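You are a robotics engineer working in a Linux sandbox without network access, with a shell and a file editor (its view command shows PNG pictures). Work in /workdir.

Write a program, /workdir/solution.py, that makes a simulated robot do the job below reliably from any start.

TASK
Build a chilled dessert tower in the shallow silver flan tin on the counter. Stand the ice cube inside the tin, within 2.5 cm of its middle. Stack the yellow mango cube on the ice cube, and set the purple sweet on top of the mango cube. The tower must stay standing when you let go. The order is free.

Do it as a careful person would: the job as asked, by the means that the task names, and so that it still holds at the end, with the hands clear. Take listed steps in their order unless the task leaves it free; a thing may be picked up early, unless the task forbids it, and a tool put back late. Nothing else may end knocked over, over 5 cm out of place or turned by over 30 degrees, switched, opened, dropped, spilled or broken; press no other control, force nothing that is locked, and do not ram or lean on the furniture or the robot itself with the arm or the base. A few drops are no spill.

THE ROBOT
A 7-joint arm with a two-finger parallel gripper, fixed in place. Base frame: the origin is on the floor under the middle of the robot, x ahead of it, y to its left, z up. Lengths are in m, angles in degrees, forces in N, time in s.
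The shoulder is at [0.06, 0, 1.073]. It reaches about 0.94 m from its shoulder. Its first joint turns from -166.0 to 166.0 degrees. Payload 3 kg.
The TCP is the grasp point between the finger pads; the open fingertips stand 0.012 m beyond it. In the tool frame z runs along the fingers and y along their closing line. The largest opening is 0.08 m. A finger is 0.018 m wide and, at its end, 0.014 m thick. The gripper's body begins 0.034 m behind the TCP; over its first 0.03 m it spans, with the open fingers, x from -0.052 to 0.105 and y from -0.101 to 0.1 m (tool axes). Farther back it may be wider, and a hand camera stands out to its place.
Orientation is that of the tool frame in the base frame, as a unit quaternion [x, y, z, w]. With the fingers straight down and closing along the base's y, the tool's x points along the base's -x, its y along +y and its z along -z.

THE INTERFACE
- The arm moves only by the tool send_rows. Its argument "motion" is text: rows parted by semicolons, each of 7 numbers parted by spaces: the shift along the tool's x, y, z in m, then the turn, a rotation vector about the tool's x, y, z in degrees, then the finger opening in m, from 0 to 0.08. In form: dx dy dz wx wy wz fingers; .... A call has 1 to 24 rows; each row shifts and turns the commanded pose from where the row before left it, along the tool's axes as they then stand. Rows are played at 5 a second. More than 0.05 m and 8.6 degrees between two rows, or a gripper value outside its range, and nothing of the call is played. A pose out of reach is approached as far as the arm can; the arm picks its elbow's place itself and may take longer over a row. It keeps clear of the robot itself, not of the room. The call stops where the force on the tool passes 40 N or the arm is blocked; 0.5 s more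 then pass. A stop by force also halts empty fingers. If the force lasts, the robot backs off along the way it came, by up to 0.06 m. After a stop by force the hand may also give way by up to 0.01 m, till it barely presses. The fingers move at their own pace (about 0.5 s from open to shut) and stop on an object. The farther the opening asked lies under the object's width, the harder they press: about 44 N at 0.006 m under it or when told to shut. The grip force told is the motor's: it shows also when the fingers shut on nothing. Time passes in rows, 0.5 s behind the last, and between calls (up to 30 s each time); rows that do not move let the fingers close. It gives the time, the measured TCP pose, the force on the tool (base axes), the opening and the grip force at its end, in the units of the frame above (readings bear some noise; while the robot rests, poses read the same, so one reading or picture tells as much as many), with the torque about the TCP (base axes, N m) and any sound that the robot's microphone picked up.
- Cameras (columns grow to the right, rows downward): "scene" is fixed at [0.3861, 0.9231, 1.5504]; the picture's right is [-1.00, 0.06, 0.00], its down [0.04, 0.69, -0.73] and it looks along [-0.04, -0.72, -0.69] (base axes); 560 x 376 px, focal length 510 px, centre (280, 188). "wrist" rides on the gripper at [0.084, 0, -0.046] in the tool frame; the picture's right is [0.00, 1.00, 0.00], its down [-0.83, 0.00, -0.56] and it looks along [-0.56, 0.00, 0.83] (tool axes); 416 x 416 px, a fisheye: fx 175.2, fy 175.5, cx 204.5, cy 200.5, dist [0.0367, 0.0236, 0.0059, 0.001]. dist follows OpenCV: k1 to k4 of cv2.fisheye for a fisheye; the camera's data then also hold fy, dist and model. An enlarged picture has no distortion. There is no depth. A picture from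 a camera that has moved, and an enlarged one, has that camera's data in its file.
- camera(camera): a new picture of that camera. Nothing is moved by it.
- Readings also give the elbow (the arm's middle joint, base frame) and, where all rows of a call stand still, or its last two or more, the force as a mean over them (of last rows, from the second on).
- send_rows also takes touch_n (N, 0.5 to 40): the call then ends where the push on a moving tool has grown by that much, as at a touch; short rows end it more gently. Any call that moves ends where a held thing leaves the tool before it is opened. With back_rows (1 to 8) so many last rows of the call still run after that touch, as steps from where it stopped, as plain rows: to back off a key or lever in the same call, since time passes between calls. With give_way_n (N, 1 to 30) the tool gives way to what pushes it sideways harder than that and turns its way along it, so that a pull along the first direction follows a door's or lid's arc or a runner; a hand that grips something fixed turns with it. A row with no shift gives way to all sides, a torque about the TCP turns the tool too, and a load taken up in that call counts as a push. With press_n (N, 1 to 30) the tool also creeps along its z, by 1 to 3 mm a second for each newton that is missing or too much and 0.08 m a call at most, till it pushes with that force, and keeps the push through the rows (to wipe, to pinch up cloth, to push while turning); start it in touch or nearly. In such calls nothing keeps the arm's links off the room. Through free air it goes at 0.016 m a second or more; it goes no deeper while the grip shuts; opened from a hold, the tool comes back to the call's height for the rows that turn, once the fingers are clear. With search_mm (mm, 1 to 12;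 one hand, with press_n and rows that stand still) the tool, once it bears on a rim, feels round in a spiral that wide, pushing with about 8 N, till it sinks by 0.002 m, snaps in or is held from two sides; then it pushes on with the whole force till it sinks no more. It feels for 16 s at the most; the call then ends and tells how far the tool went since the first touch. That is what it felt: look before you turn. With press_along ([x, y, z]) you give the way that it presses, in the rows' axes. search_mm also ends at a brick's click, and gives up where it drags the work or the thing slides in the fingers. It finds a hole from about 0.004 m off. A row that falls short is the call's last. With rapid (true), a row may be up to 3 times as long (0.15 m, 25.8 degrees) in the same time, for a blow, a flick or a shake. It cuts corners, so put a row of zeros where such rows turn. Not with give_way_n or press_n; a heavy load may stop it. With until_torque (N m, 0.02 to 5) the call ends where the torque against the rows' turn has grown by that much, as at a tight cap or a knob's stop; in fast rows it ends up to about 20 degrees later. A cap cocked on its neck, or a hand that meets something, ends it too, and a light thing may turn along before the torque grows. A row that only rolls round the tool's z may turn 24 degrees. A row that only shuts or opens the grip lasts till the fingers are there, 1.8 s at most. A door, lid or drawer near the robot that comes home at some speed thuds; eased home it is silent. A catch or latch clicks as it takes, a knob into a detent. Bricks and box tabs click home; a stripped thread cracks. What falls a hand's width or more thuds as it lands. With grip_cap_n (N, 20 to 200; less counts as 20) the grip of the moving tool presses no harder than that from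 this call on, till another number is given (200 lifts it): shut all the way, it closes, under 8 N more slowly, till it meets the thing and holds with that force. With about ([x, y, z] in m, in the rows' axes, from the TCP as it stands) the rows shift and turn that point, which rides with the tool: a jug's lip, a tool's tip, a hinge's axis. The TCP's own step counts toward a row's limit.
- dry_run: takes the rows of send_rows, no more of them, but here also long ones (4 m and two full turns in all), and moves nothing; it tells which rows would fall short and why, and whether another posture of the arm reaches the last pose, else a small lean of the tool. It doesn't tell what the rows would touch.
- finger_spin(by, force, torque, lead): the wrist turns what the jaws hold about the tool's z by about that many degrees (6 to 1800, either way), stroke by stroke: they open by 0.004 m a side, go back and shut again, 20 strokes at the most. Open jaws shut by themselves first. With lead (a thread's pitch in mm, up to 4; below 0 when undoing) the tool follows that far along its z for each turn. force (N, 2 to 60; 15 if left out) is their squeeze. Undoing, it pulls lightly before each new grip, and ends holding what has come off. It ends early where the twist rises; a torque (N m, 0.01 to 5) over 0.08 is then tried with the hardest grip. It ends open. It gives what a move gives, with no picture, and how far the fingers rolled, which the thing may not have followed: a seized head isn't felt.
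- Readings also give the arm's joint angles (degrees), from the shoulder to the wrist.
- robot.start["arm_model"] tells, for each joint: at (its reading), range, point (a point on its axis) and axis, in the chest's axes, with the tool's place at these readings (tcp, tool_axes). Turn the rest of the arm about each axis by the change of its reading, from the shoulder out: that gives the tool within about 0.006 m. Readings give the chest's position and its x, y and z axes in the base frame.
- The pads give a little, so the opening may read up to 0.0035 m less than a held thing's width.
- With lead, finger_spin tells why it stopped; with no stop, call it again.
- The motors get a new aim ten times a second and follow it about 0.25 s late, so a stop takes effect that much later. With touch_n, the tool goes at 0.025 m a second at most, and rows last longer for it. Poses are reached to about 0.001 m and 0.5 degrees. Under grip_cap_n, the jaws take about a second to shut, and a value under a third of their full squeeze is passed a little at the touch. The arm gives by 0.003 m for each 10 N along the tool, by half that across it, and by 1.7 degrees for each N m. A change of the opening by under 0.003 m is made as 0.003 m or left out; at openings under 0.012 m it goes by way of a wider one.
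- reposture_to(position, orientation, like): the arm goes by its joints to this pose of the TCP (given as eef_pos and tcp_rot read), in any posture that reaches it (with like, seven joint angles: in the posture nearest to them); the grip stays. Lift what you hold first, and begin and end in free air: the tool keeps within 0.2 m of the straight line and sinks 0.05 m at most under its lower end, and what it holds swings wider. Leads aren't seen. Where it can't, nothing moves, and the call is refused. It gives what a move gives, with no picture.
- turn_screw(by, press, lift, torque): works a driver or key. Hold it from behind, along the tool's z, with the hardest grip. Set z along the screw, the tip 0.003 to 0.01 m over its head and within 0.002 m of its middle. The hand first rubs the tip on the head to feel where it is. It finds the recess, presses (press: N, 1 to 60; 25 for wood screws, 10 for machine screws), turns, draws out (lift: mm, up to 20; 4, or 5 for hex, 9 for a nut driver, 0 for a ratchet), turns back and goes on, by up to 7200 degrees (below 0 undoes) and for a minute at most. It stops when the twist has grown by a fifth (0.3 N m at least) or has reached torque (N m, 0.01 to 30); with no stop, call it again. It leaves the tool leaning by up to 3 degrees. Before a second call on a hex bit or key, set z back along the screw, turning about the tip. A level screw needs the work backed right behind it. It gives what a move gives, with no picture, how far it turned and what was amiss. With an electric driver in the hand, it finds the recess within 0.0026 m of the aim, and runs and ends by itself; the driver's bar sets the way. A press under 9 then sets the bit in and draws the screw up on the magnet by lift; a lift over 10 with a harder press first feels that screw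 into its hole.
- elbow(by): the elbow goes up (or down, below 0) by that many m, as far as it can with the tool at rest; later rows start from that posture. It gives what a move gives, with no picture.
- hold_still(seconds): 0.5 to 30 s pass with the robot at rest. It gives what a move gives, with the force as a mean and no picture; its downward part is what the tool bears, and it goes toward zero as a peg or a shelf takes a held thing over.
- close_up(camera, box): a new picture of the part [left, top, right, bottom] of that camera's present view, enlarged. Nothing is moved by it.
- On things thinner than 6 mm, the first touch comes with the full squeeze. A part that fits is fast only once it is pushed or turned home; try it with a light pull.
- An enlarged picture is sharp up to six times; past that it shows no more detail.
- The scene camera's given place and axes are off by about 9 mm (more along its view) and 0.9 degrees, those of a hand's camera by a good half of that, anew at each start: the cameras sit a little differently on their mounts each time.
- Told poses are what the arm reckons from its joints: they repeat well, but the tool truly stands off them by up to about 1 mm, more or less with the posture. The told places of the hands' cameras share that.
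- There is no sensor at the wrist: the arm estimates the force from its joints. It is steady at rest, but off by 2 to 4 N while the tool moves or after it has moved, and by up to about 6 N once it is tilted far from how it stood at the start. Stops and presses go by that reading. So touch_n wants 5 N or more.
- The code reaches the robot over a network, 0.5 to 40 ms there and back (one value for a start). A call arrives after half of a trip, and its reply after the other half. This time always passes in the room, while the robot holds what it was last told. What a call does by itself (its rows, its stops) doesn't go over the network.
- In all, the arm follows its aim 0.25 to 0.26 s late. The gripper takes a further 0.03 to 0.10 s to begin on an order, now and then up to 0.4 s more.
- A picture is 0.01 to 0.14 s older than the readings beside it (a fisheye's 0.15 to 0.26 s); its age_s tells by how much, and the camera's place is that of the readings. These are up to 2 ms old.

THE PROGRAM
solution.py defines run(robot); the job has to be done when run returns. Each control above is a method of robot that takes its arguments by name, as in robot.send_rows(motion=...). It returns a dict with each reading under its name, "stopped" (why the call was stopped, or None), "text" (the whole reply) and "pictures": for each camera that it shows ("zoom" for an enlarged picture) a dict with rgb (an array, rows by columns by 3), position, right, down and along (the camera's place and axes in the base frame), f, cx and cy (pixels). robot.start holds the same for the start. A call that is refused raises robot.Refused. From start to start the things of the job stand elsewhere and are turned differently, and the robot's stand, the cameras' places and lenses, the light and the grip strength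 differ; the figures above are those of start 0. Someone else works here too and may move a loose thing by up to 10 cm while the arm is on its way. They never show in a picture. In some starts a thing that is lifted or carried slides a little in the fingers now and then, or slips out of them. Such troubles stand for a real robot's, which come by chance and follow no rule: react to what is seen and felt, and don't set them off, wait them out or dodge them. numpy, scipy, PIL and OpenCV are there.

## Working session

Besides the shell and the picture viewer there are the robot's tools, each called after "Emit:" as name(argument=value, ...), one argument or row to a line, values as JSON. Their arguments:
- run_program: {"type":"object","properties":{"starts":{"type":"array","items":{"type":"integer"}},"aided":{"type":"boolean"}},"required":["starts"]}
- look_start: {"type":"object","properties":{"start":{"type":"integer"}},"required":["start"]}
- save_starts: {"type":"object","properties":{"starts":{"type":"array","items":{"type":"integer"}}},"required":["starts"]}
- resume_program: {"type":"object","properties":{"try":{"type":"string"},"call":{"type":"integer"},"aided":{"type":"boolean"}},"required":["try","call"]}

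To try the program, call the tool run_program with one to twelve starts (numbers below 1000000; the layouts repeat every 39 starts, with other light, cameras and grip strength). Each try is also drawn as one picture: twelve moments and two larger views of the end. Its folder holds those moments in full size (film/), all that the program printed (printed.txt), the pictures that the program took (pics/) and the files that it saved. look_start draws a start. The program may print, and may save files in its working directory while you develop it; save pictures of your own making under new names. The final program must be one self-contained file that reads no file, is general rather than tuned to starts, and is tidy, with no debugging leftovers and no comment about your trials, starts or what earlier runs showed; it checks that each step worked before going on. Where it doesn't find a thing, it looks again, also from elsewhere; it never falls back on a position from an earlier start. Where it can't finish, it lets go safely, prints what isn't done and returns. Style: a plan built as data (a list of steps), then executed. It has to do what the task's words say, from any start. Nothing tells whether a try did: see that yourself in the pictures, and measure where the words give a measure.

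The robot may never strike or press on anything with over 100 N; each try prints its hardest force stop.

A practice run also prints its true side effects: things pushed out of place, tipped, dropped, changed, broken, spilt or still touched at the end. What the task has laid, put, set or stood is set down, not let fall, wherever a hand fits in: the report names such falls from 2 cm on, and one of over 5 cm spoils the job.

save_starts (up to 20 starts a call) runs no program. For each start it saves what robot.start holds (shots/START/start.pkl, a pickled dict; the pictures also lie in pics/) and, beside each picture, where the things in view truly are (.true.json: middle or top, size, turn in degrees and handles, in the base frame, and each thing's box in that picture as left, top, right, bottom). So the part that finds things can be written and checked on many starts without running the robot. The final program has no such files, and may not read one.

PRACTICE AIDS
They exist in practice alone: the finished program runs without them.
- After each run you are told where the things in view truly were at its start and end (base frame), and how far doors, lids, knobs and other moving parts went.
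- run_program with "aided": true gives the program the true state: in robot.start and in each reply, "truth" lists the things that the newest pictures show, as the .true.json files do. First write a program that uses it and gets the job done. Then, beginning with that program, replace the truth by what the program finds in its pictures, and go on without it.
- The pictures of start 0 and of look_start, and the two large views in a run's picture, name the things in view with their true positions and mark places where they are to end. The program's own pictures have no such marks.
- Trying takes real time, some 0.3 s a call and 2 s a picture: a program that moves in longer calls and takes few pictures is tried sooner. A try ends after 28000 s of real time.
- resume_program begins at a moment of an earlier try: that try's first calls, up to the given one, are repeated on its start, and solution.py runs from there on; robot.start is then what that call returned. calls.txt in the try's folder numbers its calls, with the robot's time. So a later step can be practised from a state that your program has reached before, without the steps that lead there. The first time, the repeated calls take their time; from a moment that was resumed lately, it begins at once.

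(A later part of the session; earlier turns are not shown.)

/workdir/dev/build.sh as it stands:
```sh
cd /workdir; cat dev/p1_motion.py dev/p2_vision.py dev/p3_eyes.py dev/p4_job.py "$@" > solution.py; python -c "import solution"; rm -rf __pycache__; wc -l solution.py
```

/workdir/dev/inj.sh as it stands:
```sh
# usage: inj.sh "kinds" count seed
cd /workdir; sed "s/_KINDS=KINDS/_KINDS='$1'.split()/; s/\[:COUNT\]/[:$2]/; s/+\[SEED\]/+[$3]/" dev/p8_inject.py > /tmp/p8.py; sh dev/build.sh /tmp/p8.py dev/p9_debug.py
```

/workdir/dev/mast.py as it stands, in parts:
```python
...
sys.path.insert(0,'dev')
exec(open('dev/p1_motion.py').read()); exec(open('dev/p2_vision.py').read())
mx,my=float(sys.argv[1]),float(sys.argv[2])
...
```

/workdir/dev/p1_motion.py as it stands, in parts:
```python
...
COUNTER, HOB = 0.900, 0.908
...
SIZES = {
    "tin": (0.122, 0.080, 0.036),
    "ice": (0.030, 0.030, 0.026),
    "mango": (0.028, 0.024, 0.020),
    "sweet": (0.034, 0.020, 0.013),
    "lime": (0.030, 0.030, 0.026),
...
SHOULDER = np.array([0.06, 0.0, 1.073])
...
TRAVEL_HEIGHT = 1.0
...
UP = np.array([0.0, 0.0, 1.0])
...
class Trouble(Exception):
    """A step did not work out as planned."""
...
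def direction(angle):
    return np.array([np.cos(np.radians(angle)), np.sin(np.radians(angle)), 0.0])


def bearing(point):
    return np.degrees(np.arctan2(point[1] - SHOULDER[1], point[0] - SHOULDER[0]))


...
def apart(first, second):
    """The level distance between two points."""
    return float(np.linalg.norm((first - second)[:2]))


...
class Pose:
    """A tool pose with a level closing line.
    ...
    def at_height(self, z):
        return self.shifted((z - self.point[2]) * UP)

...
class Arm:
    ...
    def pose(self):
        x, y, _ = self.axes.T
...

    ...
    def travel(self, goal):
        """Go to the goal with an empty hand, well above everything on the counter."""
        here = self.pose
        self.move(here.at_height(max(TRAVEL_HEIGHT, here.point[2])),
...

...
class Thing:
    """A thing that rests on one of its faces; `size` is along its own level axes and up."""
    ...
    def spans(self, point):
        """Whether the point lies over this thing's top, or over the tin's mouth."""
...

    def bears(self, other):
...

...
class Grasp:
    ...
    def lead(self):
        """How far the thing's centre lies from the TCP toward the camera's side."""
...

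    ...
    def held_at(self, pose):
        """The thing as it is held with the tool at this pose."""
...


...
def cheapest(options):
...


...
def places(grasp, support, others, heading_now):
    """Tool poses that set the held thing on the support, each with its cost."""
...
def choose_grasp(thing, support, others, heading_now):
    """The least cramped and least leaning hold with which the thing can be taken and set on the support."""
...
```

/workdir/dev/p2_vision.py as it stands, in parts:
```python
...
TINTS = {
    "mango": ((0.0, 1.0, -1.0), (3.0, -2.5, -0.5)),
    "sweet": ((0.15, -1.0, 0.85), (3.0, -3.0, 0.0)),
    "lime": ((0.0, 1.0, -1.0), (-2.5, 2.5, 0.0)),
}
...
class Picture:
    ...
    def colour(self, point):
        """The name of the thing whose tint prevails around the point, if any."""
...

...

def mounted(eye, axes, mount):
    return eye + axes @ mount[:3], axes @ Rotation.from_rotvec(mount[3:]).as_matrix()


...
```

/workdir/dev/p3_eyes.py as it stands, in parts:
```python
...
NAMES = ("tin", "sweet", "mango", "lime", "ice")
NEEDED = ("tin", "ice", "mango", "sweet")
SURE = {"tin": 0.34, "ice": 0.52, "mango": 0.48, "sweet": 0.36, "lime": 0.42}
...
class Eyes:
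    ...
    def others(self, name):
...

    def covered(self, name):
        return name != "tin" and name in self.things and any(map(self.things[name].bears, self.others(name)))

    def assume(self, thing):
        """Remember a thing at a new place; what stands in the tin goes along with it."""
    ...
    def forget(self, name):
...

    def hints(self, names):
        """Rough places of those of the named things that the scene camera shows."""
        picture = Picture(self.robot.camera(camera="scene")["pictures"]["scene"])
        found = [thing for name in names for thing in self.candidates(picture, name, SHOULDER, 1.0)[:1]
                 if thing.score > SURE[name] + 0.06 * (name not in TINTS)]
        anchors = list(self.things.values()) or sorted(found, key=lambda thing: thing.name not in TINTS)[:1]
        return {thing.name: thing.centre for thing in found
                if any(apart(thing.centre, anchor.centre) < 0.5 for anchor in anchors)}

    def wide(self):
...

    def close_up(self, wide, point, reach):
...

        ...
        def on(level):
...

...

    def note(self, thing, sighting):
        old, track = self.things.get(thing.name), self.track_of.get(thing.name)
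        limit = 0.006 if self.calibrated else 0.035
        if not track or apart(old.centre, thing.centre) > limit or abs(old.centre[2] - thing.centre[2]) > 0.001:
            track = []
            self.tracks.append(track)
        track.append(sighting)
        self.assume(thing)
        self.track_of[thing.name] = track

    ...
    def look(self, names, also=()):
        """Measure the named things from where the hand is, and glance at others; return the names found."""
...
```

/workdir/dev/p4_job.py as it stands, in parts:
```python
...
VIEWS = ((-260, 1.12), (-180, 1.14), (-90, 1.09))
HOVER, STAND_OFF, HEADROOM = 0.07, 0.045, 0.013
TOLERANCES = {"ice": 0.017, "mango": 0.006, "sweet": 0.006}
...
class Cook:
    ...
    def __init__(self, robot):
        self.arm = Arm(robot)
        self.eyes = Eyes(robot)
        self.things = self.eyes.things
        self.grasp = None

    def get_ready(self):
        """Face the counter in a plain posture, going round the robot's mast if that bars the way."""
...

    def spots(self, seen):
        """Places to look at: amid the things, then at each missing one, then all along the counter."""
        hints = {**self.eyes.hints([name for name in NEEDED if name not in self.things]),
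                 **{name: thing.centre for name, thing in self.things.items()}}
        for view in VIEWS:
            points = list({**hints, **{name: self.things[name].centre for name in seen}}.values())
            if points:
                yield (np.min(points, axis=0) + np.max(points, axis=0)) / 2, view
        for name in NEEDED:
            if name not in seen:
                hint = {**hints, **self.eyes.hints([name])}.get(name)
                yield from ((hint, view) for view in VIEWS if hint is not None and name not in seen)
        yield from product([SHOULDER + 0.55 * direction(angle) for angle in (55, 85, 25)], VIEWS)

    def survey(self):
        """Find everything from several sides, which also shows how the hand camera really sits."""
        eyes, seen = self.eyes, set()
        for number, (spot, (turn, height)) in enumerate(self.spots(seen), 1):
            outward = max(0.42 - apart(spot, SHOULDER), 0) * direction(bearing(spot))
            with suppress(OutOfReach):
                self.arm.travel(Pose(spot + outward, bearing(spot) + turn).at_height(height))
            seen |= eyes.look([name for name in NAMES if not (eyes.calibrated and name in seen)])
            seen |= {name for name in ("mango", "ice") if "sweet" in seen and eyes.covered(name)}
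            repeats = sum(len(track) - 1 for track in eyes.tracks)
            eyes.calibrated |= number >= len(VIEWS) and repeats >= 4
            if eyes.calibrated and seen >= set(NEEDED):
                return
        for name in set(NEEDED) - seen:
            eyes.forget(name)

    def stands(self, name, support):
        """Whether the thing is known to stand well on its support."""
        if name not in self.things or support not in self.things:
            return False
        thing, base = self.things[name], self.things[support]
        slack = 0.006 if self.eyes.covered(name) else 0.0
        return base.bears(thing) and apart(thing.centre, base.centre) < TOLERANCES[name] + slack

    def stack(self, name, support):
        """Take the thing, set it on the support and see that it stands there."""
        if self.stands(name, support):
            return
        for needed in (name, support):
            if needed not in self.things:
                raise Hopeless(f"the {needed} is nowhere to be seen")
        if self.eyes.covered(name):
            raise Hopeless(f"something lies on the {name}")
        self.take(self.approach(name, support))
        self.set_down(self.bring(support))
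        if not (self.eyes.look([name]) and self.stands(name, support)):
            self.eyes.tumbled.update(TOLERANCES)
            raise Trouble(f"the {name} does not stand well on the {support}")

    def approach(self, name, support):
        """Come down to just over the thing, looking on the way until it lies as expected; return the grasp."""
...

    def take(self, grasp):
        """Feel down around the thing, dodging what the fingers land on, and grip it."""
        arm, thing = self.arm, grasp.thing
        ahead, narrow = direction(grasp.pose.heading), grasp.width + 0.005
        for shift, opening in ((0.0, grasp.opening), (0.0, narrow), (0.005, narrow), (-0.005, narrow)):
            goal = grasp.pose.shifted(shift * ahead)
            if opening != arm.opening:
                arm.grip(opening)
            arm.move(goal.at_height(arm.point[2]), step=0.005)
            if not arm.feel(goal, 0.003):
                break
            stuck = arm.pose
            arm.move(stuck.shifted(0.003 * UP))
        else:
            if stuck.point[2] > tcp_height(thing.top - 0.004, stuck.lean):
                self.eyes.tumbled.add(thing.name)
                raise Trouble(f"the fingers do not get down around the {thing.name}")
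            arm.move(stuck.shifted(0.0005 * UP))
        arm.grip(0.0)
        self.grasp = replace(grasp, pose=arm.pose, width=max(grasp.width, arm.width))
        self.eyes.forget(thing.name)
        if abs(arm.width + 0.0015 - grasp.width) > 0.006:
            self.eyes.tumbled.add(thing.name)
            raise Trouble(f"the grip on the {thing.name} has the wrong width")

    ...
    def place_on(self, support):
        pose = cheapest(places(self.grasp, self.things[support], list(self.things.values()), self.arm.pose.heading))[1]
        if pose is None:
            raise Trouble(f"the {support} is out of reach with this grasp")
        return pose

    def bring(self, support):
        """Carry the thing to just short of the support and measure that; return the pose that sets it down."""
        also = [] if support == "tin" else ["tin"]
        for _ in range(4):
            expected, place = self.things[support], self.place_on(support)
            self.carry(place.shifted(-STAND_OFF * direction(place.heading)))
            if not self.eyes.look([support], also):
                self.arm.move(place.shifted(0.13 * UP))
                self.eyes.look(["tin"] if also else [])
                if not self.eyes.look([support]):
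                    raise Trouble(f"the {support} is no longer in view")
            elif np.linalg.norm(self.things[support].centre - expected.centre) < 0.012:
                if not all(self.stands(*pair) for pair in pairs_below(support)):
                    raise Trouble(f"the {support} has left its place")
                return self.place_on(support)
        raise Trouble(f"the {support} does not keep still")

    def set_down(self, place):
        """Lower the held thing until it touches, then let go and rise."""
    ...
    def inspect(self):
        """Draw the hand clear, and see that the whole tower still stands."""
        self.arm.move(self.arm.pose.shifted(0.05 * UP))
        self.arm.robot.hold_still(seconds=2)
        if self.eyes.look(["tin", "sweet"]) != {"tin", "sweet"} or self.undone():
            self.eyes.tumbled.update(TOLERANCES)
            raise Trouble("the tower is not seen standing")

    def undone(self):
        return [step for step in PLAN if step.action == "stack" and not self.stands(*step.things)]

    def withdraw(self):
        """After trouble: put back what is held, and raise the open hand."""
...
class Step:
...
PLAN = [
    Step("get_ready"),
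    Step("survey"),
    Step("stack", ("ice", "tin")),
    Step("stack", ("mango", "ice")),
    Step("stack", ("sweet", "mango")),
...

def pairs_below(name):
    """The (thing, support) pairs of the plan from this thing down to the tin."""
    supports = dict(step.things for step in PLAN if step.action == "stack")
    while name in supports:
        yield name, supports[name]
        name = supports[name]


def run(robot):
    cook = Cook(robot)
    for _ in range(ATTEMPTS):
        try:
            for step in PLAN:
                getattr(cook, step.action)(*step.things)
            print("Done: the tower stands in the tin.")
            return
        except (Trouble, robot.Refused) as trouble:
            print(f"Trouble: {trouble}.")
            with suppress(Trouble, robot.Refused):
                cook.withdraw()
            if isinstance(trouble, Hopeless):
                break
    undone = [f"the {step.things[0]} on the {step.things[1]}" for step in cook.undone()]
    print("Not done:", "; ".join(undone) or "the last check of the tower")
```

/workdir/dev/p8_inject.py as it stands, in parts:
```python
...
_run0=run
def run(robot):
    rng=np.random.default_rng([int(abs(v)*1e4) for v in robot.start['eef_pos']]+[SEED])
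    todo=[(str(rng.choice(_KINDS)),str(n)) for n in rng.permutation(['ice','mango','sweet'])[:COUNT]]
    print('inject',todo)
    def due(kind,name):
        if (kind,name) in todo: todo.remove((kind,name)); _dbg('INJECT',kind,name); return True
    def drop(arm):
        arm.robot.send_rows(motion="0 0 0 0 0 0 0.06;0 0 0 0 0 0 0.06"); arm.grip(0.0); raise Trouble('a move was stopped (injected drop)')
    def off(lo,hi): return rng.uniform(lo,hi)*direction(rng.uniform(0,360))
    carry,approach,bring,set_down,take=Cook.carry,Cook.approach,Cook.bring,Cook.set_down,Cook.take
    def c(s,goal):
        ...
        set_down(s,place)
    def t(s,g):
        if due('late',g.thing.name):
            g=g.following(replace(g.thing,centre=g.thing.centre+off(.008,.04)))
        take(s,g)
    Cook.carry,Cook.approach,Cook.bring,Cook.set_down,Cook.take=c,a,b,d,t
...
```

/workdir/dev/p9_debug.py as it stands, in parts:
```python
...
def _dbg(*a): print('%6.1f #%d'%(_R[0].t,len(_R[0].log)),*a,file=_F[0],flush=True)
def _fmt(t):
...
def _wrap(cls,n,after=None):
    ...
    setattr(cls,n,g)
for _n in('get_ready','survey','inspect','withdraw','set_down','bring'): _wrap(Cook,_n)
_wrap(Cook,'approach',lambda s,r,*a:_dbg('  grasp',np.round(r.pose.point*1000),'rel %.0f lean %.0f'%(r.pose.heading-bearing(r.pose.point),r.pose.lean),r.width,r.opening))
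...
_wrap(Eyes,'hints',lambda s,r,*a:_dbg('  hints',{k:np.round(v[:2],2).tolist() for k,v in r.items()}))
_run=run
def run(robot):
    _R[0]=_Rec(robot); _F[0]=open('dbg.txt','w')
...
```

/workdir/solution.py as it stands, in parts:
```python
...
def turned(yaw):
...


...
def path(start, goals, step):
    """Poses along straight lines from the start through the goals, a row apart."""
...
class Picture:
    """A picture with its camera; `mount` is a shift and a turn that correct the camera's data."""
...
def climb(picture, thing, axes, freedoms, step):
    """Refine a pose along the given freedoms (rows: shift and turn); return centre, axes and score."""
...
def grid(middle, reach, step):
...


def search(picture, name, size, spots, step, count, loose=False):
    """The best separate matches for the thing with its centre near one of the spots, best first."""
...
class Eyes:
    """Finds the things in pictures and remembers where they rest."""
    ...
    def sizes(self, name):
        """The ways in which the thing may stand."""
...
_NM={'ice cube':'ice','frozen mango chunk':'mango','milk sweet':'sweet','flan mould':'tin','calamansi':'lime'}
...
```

```bash
cd /workdir && for d in runs/021_start*; do echo ${d#*start} $(grep ' grasp' $d/dbg.txt | sed 's/.*grasp \[\([^]]*\)\].*/\1 |/'); done; grep -n "_KINDS=\|permutation(\|default_rng" runs/020_start5/solution.py | cut -c1-160; for s in 5 8; do echo == $s; awk '/INJECT drop_top/{c++} c>=1' runs/020_start$s/dbg.txt | grep -E 'rej|measure|approach' | grep -E 'sweet' | head -16 | cut -c1-140; done
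```

```text
1000 645. 453. 922. | 704. 392. 917. | 574. 339. 915. |
1001 605. 405. 921. | 707. 404. 916. | 469. 278. 914. |
1002 267. 383. 921. | 702. 377. 916. | 530. 149. 916. |
1003 373. 442. 922. | 651. 610. 923. | 440. 484. 915. |
1004 23. 565. 921. | 303. 732. 916. | 249. 647. 914. |
1005 355. 450. 921. | 489. 368. 916. | 670. 312. 914. |
1006 488. 412. 921. | 788. 447. 918. | 679. 308. 914. |
1007 9. 475. 921. | 252. 780. 917. | 44. 554. 914. |
1008 311. 392. 921. | 708. 490. 917. | 551. 261. 914. |
1009 538. 217. 921. | 683. 378. 916. | 518. 154. 914. |
1010 391. 429. 921. | 545. 187. 916. | 566. 53. 914. |
1011 449. 518. 921. | 529. 491. 916. | 543. 249. 917. |
1098:_KINDS='drop_mid drop_near drop_top shift shift_tin'.split()
1101:    rng=np.random.default_rng([int(abs(v)*1e4) for v in robot.start['eef_pos']]+[1])
1102:    todo=[(str(rng.choice(_KINDS)),str(n)) for n in rng.permutation(['ice','mango','sweet'])[:2]]
== 5
 168.0 #122      rej sweet [604.1 702.8 841.1] yaw -28 s0.21 ERR [  30.1   30.8 -105.9] True
 168.0 #122      rej sweet [581.9 663.8 906.5] yaw 55 s0.16 ERR [  7.9  -8.2 -40.5] False
 168.0 #122      rej sweet [577.1 666.9 917.2] yaw 91 s0.15 size (0.034, 0.013, 0.02) ERR [  3.1  -5.1 -29.8] False
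 168.0 #122      rej sweet [576.5 666.6 918.6] yaw 91 s0.15 size (0.034, 0.013, 0.02) ERR [  2.5  -5.4 -28.4] False
 168.0 #122      rej sweet [566.5 673.5 913.3] yaw 40 s0.13 ERR [ -7.5   1.5 -33.7] False
 168.0 #122    measure FAILED sweet [566.9 670.7 906.5] yaw 53 s0.64 ERR [ -7.1  -1.3 -40.5]
 168.0 #123      rej sweet [603.4 698.9 856. ] yaw 130 s0.31 size (0.034, 0.013, 0.02) ERR [ 29.4  26.9 -91. ] True
 168.0 #123      rej sweet [588.2 688.9 896.6] yaw 140 s0.30 size (0.034, 0.013, 0.02) ERR [ 14.2  16.9 -50.4] True
 168.0 #123      rej sweet [602.3 705.  849.4] yaw 140 s0.27 ERR [ 28.3  33.  -97.6] True
 168.0 #123      rej sweet [589.1 696.3 883.1] yaw 129 s0.24 size (0.034, 0.013, 0.02) ERR [ 15.1  24.3 -63.9] True
 168.0 #123      rej sweet [587.5 690.  904.6] yaw 105 s0.17 ERR [ 13.5  18.  -42.4] False
 168.0 #123    measure FAILED sweet [582.3 686.5 910. ] yaw 131 s0.38 size (0.034, 0.013, 0.02) ERR [  8.3  14.5 -37. ]
 168.0 #124      rej sweet [603.8 699.2 854.8] yaw 130 s0.31 size (0.034, 0.013, 0.02) ERR [ 29.8  27.2 -92.2] True
 168.0 #124      rej sweet [588.2 688.9 896.6] yaw 140 s0.30 size (0.034, 0.013, 0.02) ERR [ 14.2  16.9 -50.4] True
 168.0 #124      rej sweet [601.5 704.4 851.8] yaw 139 s0.27 ERR [ 27.5  32.4 -95.2] True
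 168.0 #124      rej sweet [583.7 690.4 898.5] yaw 131 s0.20 size (0.034, 0.013, 0.02) ERR [  9.7  18.4 -48.5] False
== 8
 136.2 #105      rej sweet [ 90.7 868.3 849.1] yaw 134 s0.09 ERR [ 33.7  12.3 -71.9] True
 136.2 #105      rej sweet [ 53.  827.2 936. ] yaw 89 s0.09 size (0.034, 0.013, 0.02) ERR [ -4.  -28.8  15. ] True
 136.2 #105      rej sweet [ 50.5 824.  942.9] yaw 87 s0.09 size (0.034, 0.013, 0.02) ERR [ -6.5 -32.   21.9] True
 136.2 #105      rej sweet [ 74.2 843.4 903.6] yaw 125 s0.07 ERR [ 17.2 -12.6 -17.4] False
 136.2 #105      rej sweet [ 70.6 831.7 901.6] yaw -101 s0.00 ERR [ 13.6 -24.3 -19.4] False
 136.2 #105    measure FAILED sweet [ 65.6 829.7 906.5] yaw 259 s0.59 ERR [  8.6 -26.3 -14.5]
 136.2 #106      rej sweet [ 64.1 869.5 886.9] yaw 64 s0.35 size (0.034, 0.013, 0.02) ERR [  7.1  13.5 -34.1] True
 136.2 #106      rej sweet [ 64.7 870.6 885. ] yaw 64 s0.35 size (0.034, 0.013, 0.02) ERR [  7.7  14.6 -36. ] True
 136.2 #106      rej sweet [ 64.4 870.  886.1] yaw 65 s0.35 size (0.034, 0.013, 0.02) ERR [  7.4  14.  -34.9] True
 136.2 #106      rej sweet [ 66.4 880.3 880.9] yaw 12 s0.20 ERR [  9.4  24.3 -40.1] True
 136.2 #106      rej sweet [ 64.4 874.7 892.8] yaw 11 s0.17 ERR [  7.4  18.7 -28.2] True
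 136.2 #106    measure FAILED sweet [ 57.6 862.3 910. ] yaw 60 s0.38 size (0.034, 0.013, 0.02) ERR [  0.6   6.3 -11. ]
 136.2 #107      rej sweet [ 65.6 871.7 883. ] yaw 65 s0.35 size (0.034, 0.013, 0.02) ERR [  8.6  15.7 -38. ] True
 136.2 #107      rej sweet [ 65.7 872.  882.5] yaw 65 s0.35 size (0.034, 0.013, 0.02) ERR [  8.7  16.  -38.5] True
 136.2 #107      rej sweet [ 64.9 871.  888.8] yaw 65 s0.33 size (0.034, 0.013, 0.02) ERR [  7.9  15.  -32.2] True
 136.2 #107      rej sweet [ 67.4 882.2 874.8] yaw 15 s0.19 ERR [ 10.4  26.2 -46.2] True
```

```bash
cd /workdir && cat > dev/t_views.py <<'E'
import sys,pickle,time,re,numpy as np
sys.path.insert(0,'.')
from solution import *
import solution as S
class Views:
    def __init__(s,p): s.p=p; s.eye=np.mean([q.eye for q in p],axis=0)
    def shows(s,pts): return np.ones(len(pts),bool)
    def scale(s,pt): return np.mean([q.scale(pt) for q in s.p])
    def match(s,*a): return np.mean([q.match(*a) for q in s.p],axis=0)
for s,name in ((5,'sweet'),(6,'sweet'),(8,'sweet'),(10,'mango'),(12,'mango')):
    d=f'runs/020_start{s}'
    st,log=pickle.load(open(d+'/log.pkl','rb'))
    l=[x for x in open(d+'/dbg.txt') if ' look ' in x][-1]
    v=[np.array(x.split(),float) for x in re.findall(r'\[([-\d. ]+)\]',l)[:2]]
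    mount=np.r_[v[0]/1000,np.radians(v[1])]
    truth={}
    W=[]
    for n,tag,kw,r in log:
        for t in r.get('truth',[]) if r.get('pictures') else []:
            if t['name'] in S._NM: truth[S._NM[t['name']]]=t
        if 'wrist' in r.get('pictures',{}) and tag.startswith('survey'): W.append(r['pictures']['wrist'])
    tin=np.array(truth['tin']['centre'])
    W=[Picture(w,mount) for w in W[-12:]]
    W=sorted([w for w in W if w.shows(tin)],key=lambda w:np.linalg.norm(w.eye-tin))
    P=[]
    for w in W:
        if all(np.linalg.norm(w.eye-p.eye)>.05 for p in P): P.append(w)
    P=P[:3]; print(s,[np.round(p.eye-tin,2).tolist() for p in P],truth[name])
    V=Views(P); t0=time.time()
    e=Eyes(None); e.tumbled.add(name)
    for size in e.sizes(name):
        spots=np.concatenate([grid(np.r_[tin[:2],z],.07,.005) for z in np.arange(.91,.96,.005)])
        f=search(V,name,size,spots,.005,3,True)[0]
        c,ax,sc=climb(V,f,turned(f.yaw),np.eye(6),.004)
        print('  ',size,np.round(1000*(f.centre-truth[name]['centre']),1),round(f.yaw),round(f.score,2),'| 6dof',np.round(1000*(c-truth[name]['centre']),1),np.round(ax[2],2),round(np.degrees(np.arctan2(ax[1,0],ax[0,0]))),round(sc,2))
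    print(round(time.time()-t0,1))
E
python dev/t_views.py; rm -rf __pycache__
```

```text
5 [[0.03, -0.1, 0.22], [-0.08, -0.03, 0.25], [-0.1, -0.13, 0.27]] {'name': 'milk sweet', 'centre': [0.574, 0.672, 0.947], 'size': [0.034, 0.02, 0.013], 'yaw': 73.0, 'tilt': 57, 'foot_top_z': [0.928, 0.966]}
   (0.034, 0.013, 0.02) [-2.9  5.1 -8.2] 142 0.21 | 6dof [-2.6 -4.2  6.8] [ 0.83 -0.5  -0.26] -100 0.54
   (0.034, 0.02, 0.013) [12.5 -4.5  3.1] 159 0.19 | 6dof [-0.8  2.2 -1.4] [ 0.73 -0.14  0.67] -101 0.53
5.3
6 [[-0.01, -0.02, 0.25], [-0.06, 0.06, 0.25], [0.13, -0.12, 0.22]] {'name': 'milk sweet', 'centre': [0.418, 0.548, 0.91], 'size': [0.034, 0.02, 0.013], 'yaw': 169.0, 'tilt': 180, 'foot_top_z': [0.904, 0.917]}
   (0.034, 0.013, 0.02) [-0.4  0.8  2.8] 2 0.28 | 6dof [-0.4  1.   2.1] [0.01 0.88 0.48] -11 0.42
   (0.034, 0.02, 0.013) [-0.1  0.6  1.7] -11 0.39 | 6dof [-0.5  1.   2.1] [ 0.02 -0.44  0.9 ] -11 0.42
4.0
8 [[0.06, -0.08, 0.22], [-0.09, -0.1, 0.25], [-0.01, -0.19, 0.27]] {'name': 'milk sweet', 'centre': [0.057, 0.856, 0.921], 'size': [0.034, 0.02, 0.013], 'yaw': -171.0, 'tilt': 90, 'foot_top_z': [0.904, 0.938]}
   (0.034, 0.013, 0.02) [-3.9 -1.5  7.9] 75 0.29 | 6dof [-1.1  6.   7.2] [-0.86  0.12  0.49] 81 0.51
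   (0.034, 0.02, 0.013) [-7.5 -1.1  2.2] 70 0.21 | 6dof [-1.3  5.7  7.9] [-0.86  0.5  -0.09] 81 0.51
3.8
10 [[0.01, 0.03, 0.27], [0.01, 0.14, 0.25], [0.17, 0.09, 0.22]] {'name': 'frozen mango chunk', 'centre': [0.412, 0.282, 0.916], 'size': [0.028, 0.024, 0.02], 'yaw': -127.0, 'tilt': 90, 'foot_top_z': [0.904, 0.928]}
   (0.024, 0.02, 0.028) [ 1.  -2.  -2.4] 58 0.34 | 6dof [ 1.2 -2.6  1.5] [-0.37 -0.08  0.92] 62 0.38
   (0.028, 0.02, 0.024) [ 1.2 -1.6 -3.1] 59 0.34 | 6dof [ 0.9 -2.3 -3.1] [-0.14 -0.    0.99] 57 0.36
   (0.028, 0.024, 0.02) [-2.7  2.3  8.7] 145 0.28 | 6dof [-2.3  2.6 10.1] [-0.13  0.44  0.89] 145 0.32
2.3
12 [[-0.03, -0.13, 0.25], [-0.09, -0.14, 0.25], [0.07, -0.25, 0.22]] {'name': 'frozen mango chunk', 'centre': [0.574, 0.619, 0.918], 'size': [0.028, 0.024, 0.02], 'yaw': 137.0, 'tilt': 90, 'foot_top_z': [0.904, 0.932]}
   (0.024, 0.02, 0.028) [ 0.8  6.3 -9.4] 95 0.15 | 6dof [ 1.5  6.8 -1. ] [ 0.42 -0.33  0.84] 104 0.2
   (0.028, 0.02, 0.024) [-10.9 -10.2  18.3] 47 0.15 | 6dof [ 0.2  7.3 -3.7] [0.39 0.42 0.82] 13 0.2
   (0.028, 0.024, 0.02) [-1.7  7.  -9.8] 35 0.13 | 6dof [ 0.1  5.7 -4.9] [ 0.53 -0.03  0.85] 63 0.17
2.4
```

```bash
cd /workdir && cp dev/p4_job.py dev/p4_job_old.py && cp dev/p3_eyes.py dev/p3_eyes_old.py && python - <<'E'
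import re
def sub(path,old,new):
    s=open(path).read(); assert s.count(old)==1,(path,old,s.count(old)); open(path,'w').write(s.replace(old,new))
sub('dev/p2_vision.py','''def mounted(eye, axes, mount):''','''class Views:
    """Pictures of one place from several sides, matched as one; the worst is left out, for things hide each other."""

    def __init__(self, pictures):
        self.pictures = pictures
        self.eye = np.mean([picture.eye for picture in pictures], axis=0)

    def shows(self, points):
        return np.sum([picture.shows(points) for picture in self.pictures], axis=0) > 1

    def scale(self, point):
        return np.mean([picture.scale(point) for picture in self.pictures])

    def match(self, *poses):
        return np.sort([picture.match(*poses) for picture in self.pictures], axis=0)[1:].mean(axis=0)


def mounted(eye, axes, mount):''')
sub('dev/p3_eyes.py','''    def covered(self, name):
        return name != "tin" and name in self.things and any(map(self.things[name].bears, self.others(name)))
''','''    def centres(self, names=NAMES):
        return {name: thing.centre for name, thing in self.things.items() if name in names}

    def covered(self, name, by=NAMES):
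        return name != "tin" and name in self.things and any(
            self.things[name].bears(other) for other in self.others(name) if other.name in by)

    def confirmed(self, name):
        return len(self.track_of.get(name, ())) > 1
''')
sub('dev/p3_eyes.py','''    def hints(self, names):''','''    def lose(self, thing):
        """Take it that the thing has fallen from there, and that anything else may have tumbled with it."""
        self.tumbled.update(NEEDED[1:])
        self.assume(thing.on(COUNTER))

    def hints(self, names):''')
sub('dev/p3_eyes.py','''    def note(self, thing, sighting):''','''    def make_out(self, views, name):
        """Find a thing that lies anyhow in or on the tin; return it set upright about its most level axis."""
        tin, size = self.things["tin"], SIZES[name]
        spots = np.concatenate([grid(tin.centre + rise * UP, 0.07, 0.005) for rise in np.arange(-0.008, 0.045, 0.005)])
        fits = [(*climb(views, fit, turned(fit.yaw), np.eye(6), 0.004), fit.size)
                for size in self.sizes(name) for fit in search(views, name, size, spots, 0.005, 2, True)]
        centre, axes, score, size = max(fits, key=lambda fit: fit[2])
        colours = [picture.colour(centre) for picture in views.pictures]
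        if score < 0.6 * SURE[name] or (name if name in TINTS else None) not in colours:
            return None
        level = min((1, 2) if name == "sweet" else (0, 1, 2), key=lambda k: abs(axes[2, k]))
        first, last = sorted({0, 1, 2} - {level}, key=lambda k: 0 if name == "sweet" else abs(axes[2, k]))
        yaw = np.degrees(np.arctan2(axes[1, level], axes[0, level])) - 90
        return Thing(name, centre, yaw, (size[first], size[level], size[last]), score)

    def note(self, thing, sighting):''')
sub('dev/p3_eyes.py','tin, size = self.things["tin"], SIZES[name]','tin = self.things["tin"]')
s=open('dev/p4_job.py').read()
a=s.index('    def spots(self, seen):'); b=s.index('    def stands(self')
s=s[:a]+'''    def spots(self, seen):
        """Places to look at: amid the things, at each missing one, all along the counter, then at any new lead."""
        def around(name, leads):
            return ((leads[name], view) for view in VIEWS if name in leads and name not in seen)

        eyes = self.eyes
        hints = {**eyes.hints([name for name in NEEDED if name not in self.things]), **eyes.centres()}
        for view in VIEWS:
            points = list({**hints, **eyes.centres(seen)}.values())
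            if points:
                yield (np.min(points, axis=0) + np.max(points, axis=0)) / 2, view
        for name in NEEDED:
            if name not in seen:
                yield from around(name, {**eyes.centres(), **hints, **eyes.hints([name])})
        yield from product([SHOULDER + 0.55 * direction(angle) for angle in (55, 85, 25)], VIEWS)
        for name in NEEDED:
            yield from around(name, eyes.centres())

    def survey(self):
        """Find everything from two sides at least, which also shows how the hand camera really sits."""
        eyes, seen = self.eyes, set()
        for number, (spot, (turn, height)) in enumerate(self.spots(seen), 1):
            outward = max(0.42 - apart(spot, SHOULDER), 0) * direction(bearing(spot))
            with suppress(OutOfReach):
                self.arm.travel(Pose(spot + outward, bearing(spot) + turn).at_height(height))
            found = eyes.look([name for name in NAMES if not (eyes.calibrated and name in seen)])
            seen.update(filter(eyes.confirmed, found))
            seen.update(name for name in ("mango", "ice") if eyes.covered(name, by=seen))
            repeats = sum(len(track) - 1 for track in eyes.tracks)
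            eyes.calibrated |= number >= len(VIEWS) and repeats >= 4
            if eyes.calibrated and seen >= set(NEEDED):
                return
        for name in set(NEEDED) - seen:
            eyes.forget(name)

    def clear_tin(self):
        """Lay back on the counter whatever has come to lie in the tin and is no part of a sound tower."""
        for name in ("sweet", "mango", "ice"):
            if "tin" in self.things and name in self.homes and not self.sound(name):
                if name not in self.things or self.things["tin"].spans(self.things[name].centre):
                    self.fish_out(name)

    def fish_out(self, name):
        """Look into the tin from four sides, and take the thing back to where it was picked up."""
        arm, eyes, middle, pictures = self.arm, self.eyes, self.things["tin"].centre, []
        for heading in bearing(middle) + np.array([-260, -180, -90, 0]):
            with suppress(OutOfReach):
                arm.travel(Pose(middle - STAND_OFF * direction(heading), heading).at_height(TRAVEL_HEIGHT + 0.06))
            pictures.append(eyes.close_up(eyes.wide(), middle, 0.08))
        thing = eyes.make_out(Views(pictures), name)
        if thing:
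            home = self.homes[name].on(COUNTER - self.homes[name].size[2])
            grasp = choose_grasp(thing, home, eyes.others(name), arm.pose.heading)
            arm.opening = grasp.opening
            arm.travel(grasp.pose.at_height(TRAVEL_HEIGHT - 0.02))
            self.take(grasp, slack=0.01)
            place = self.place_on(home)
            self.grasp = replace(self.grasp, thing=self.grasp.held_at(place), pose=place)
            self.withdraw()
            self.survey()

'''+s[b:]
open('dev/p4_job.py','w').write(s)
P='dev/p4_job.py'
sub(P,'''        self.grasp = None

    def get_ready''','''        self.homes = {}
        self.grasp = None

    def get_ready''')
sub(P,'''    def stack(self, name, support):''','''    def sound(self, name):
        """Whether the tower stands well from the tin up to this thing."""
        return name == "tin" or self.stands(name, SUPPORTS[name]) and self.sound(SUPPORTS[name])

    def check(self, name):
        """See that the tower stands well up to this thing."""
        if not self.eyes.look([name]):
            self.eyes.lose(self.things[name])
        if not self.sound(name):
            self.eyes.tumbled.update(SUPPORTS)
            raise Trouble(f"the {name} does not stand well on the {SUPPORTS[name]}")

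    def stack(self, name, support):''')
sub(P,'''        self.take(self.approach(name, support))
        self.set_down(self.bring(support))
        if not (self.eyes.look([name]) and self.stands(name, support)):
            self.eyes.tumbled.update(TOLERANCES)
            raise Trouble(f"the {name} does not stand well on the {support}")
''','''        grasp = self.approach(name, support)
        self.homes.setdefault(name, grasp.thing)
        self.take(grasp)
        self.set_down(self.bring(support))
        self.check(name)
''')
sub(P,'def take(self, grasp):','def take(self, grasp, slack=0.006):')
sub(P,'- grasp.width) > 0.006:','- grasp.width) > slack:')
sub(P,'''        pose = cheapest(places(self.grasp, self.things[support], list(self.things.values()), self.arm.pose.heading))[1]
        if pose is None:
            raise Trouble(f"the {support} is out of reach with this grasp")''','''        pose = cheapest(places(self.grasp, support, list(self.things.values()), self.arm.pose.heading))[1]
        if pose is None:
            raise Trouble(f"the place for the {self.grasp.thing.name} is out of reach with this grasp")''')
sub(P,'''            expected, place = self.things[support], self.place_on(support)''','''            expected = self.things[support]
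            place = self.place_on(expected)''')
sub(P,'''                if not all(self.stands(*pair) for pair in pairs_below(support)):''','''                if not self.sound(support):''')
sub(P,'''                return self.place_on(support)''','''                return self.place_on(self.things[support])''')
sub(P,'''        if self.eyes.look(["tin", "sweet"]) != {"tin", "sweet"} or self.undone():
            self.eyes.tumbled.update(TOLERANCES)
            raise Trouble("the tower is not seen standing")

    def undone(self):
        return [step for step in PLAN if step.action == "stack" and not self.stands(*step.things)]
''','''        self.eyes.look(["tin"])
        self.check("sweet")
''')
sub(P,'''            self.eyes.tumbled.update(TOLERANCES)
            self.eyes.assume(grasp.held_at(arm.pose).on(COUNTER))
''','''            self.eyes.lose(grasp.held_at(arm.pose))
''')
sub(P,'''    Step("survey"),
''','''    Step("survey"),
    Step("clear_tin"),
''')
s=open(P).read()
a=s.index('\n\ndef pairs_below'); b=s.index('\n\ndef run(robot)')
s=s[:a]+'SUPPORTS = dict(step.things for step in PLAN if step.action == "stack")\n'+s[b:]
open(P,'w').write(s)
sub(P,'''    undone = [f"the {step.things[0]} on the {step.things[1]}" for step in cook.undone()]''','''    undone = [f"setting the {name} on the {support}" for name, support in SUPPORTS.items()
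              if not cook.stands(name, support)]''')
sub('dev/p8_inject.py','def t(s,g):','def t(s,g,**k):')
sub('dev/p8_inject.py','        take(s,g)','        take(s,g,**k)')
sub('dev/p9_debug.py',"'set_down','bring')","'set_down','bring','fish_out')")
sub('dev/p9_debug.py',"_run=run\n","_wrap(Eyes,'make_out',lambda s,r,*a:_dbg('  make_out',r and _fmt(r),_R[0].truth.get(a[1])))\n_run=run\n")
E
sed -n '/def withdraw/,$p' dev/p4_job.py; sh dev/inj.sh "drop_near drop_top place_off" 2 1
```

```text
    def withdraw(self):
        """After trouble: put back what is held, and raise the open hand."""
        arm, grasp = self.arm, self.grasp
        if self.holding():
            with suppress(Trouble):
                if apart(arm.point, grasp.pose.point) > 0.003:
                    self.carry(grasp.pose)
            if arm.point[2] > grasp.pose.point[2] + 0.001:
                arm.feel(arm.pose.at_height(grasp.pose.point[2] - 0.003), 0.002)
        if self.holding():
            self.release(grasp.pose.point[2])
        elif grasp:
            self.grasp = None
            self.eyes.lose(grasp.held_at(arm.pose))
        arm.move(arm.pose.at_height(max(arm.point[2], TRAVEL_HEIGHT + 0.08)), step=0.012)
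        arm.grip(FULL_OPENING)


@dataclass(frozen=True)
class Step:
    action: str
    things: tuple = ()


PLAN = [
    Step("get_ready"),
    Step("survey"),
    Step("clear_tin"),
    Step("stack", ("ice", "tin")),
    Step("stack", ("mango", "ice")),
    Step("stack", ("sweet", "mango")),
    Step("inspect"),
]
SUPPORTS = dict(step.things for step in PLAN if step.action == "stack")


def run(robot):
    cook = Cook(robot)
    for _ in range(ATTEMPTS):
        try:
            for step in PLAN:
                getattr(cook, step.action)(*step.things)
            print("Done: the tower stands in the tin.")
            return
        except (Trouble, robot.Refused) as trouble:
            print(f"Trouble: {trouble}.")
            with suppress(Trouble, robot.Refused):
                cook.withdraw()
            if isinstance(trouble, Hopeless):
                break
    undone = [f"setting the {name} on the {support}" for name, support in SUPPORTS.items()
              if not cook.stands(name, support)]
    print("Not done:", "; ".join(undone) or "the last check of the tower")
1257 solution.py
```

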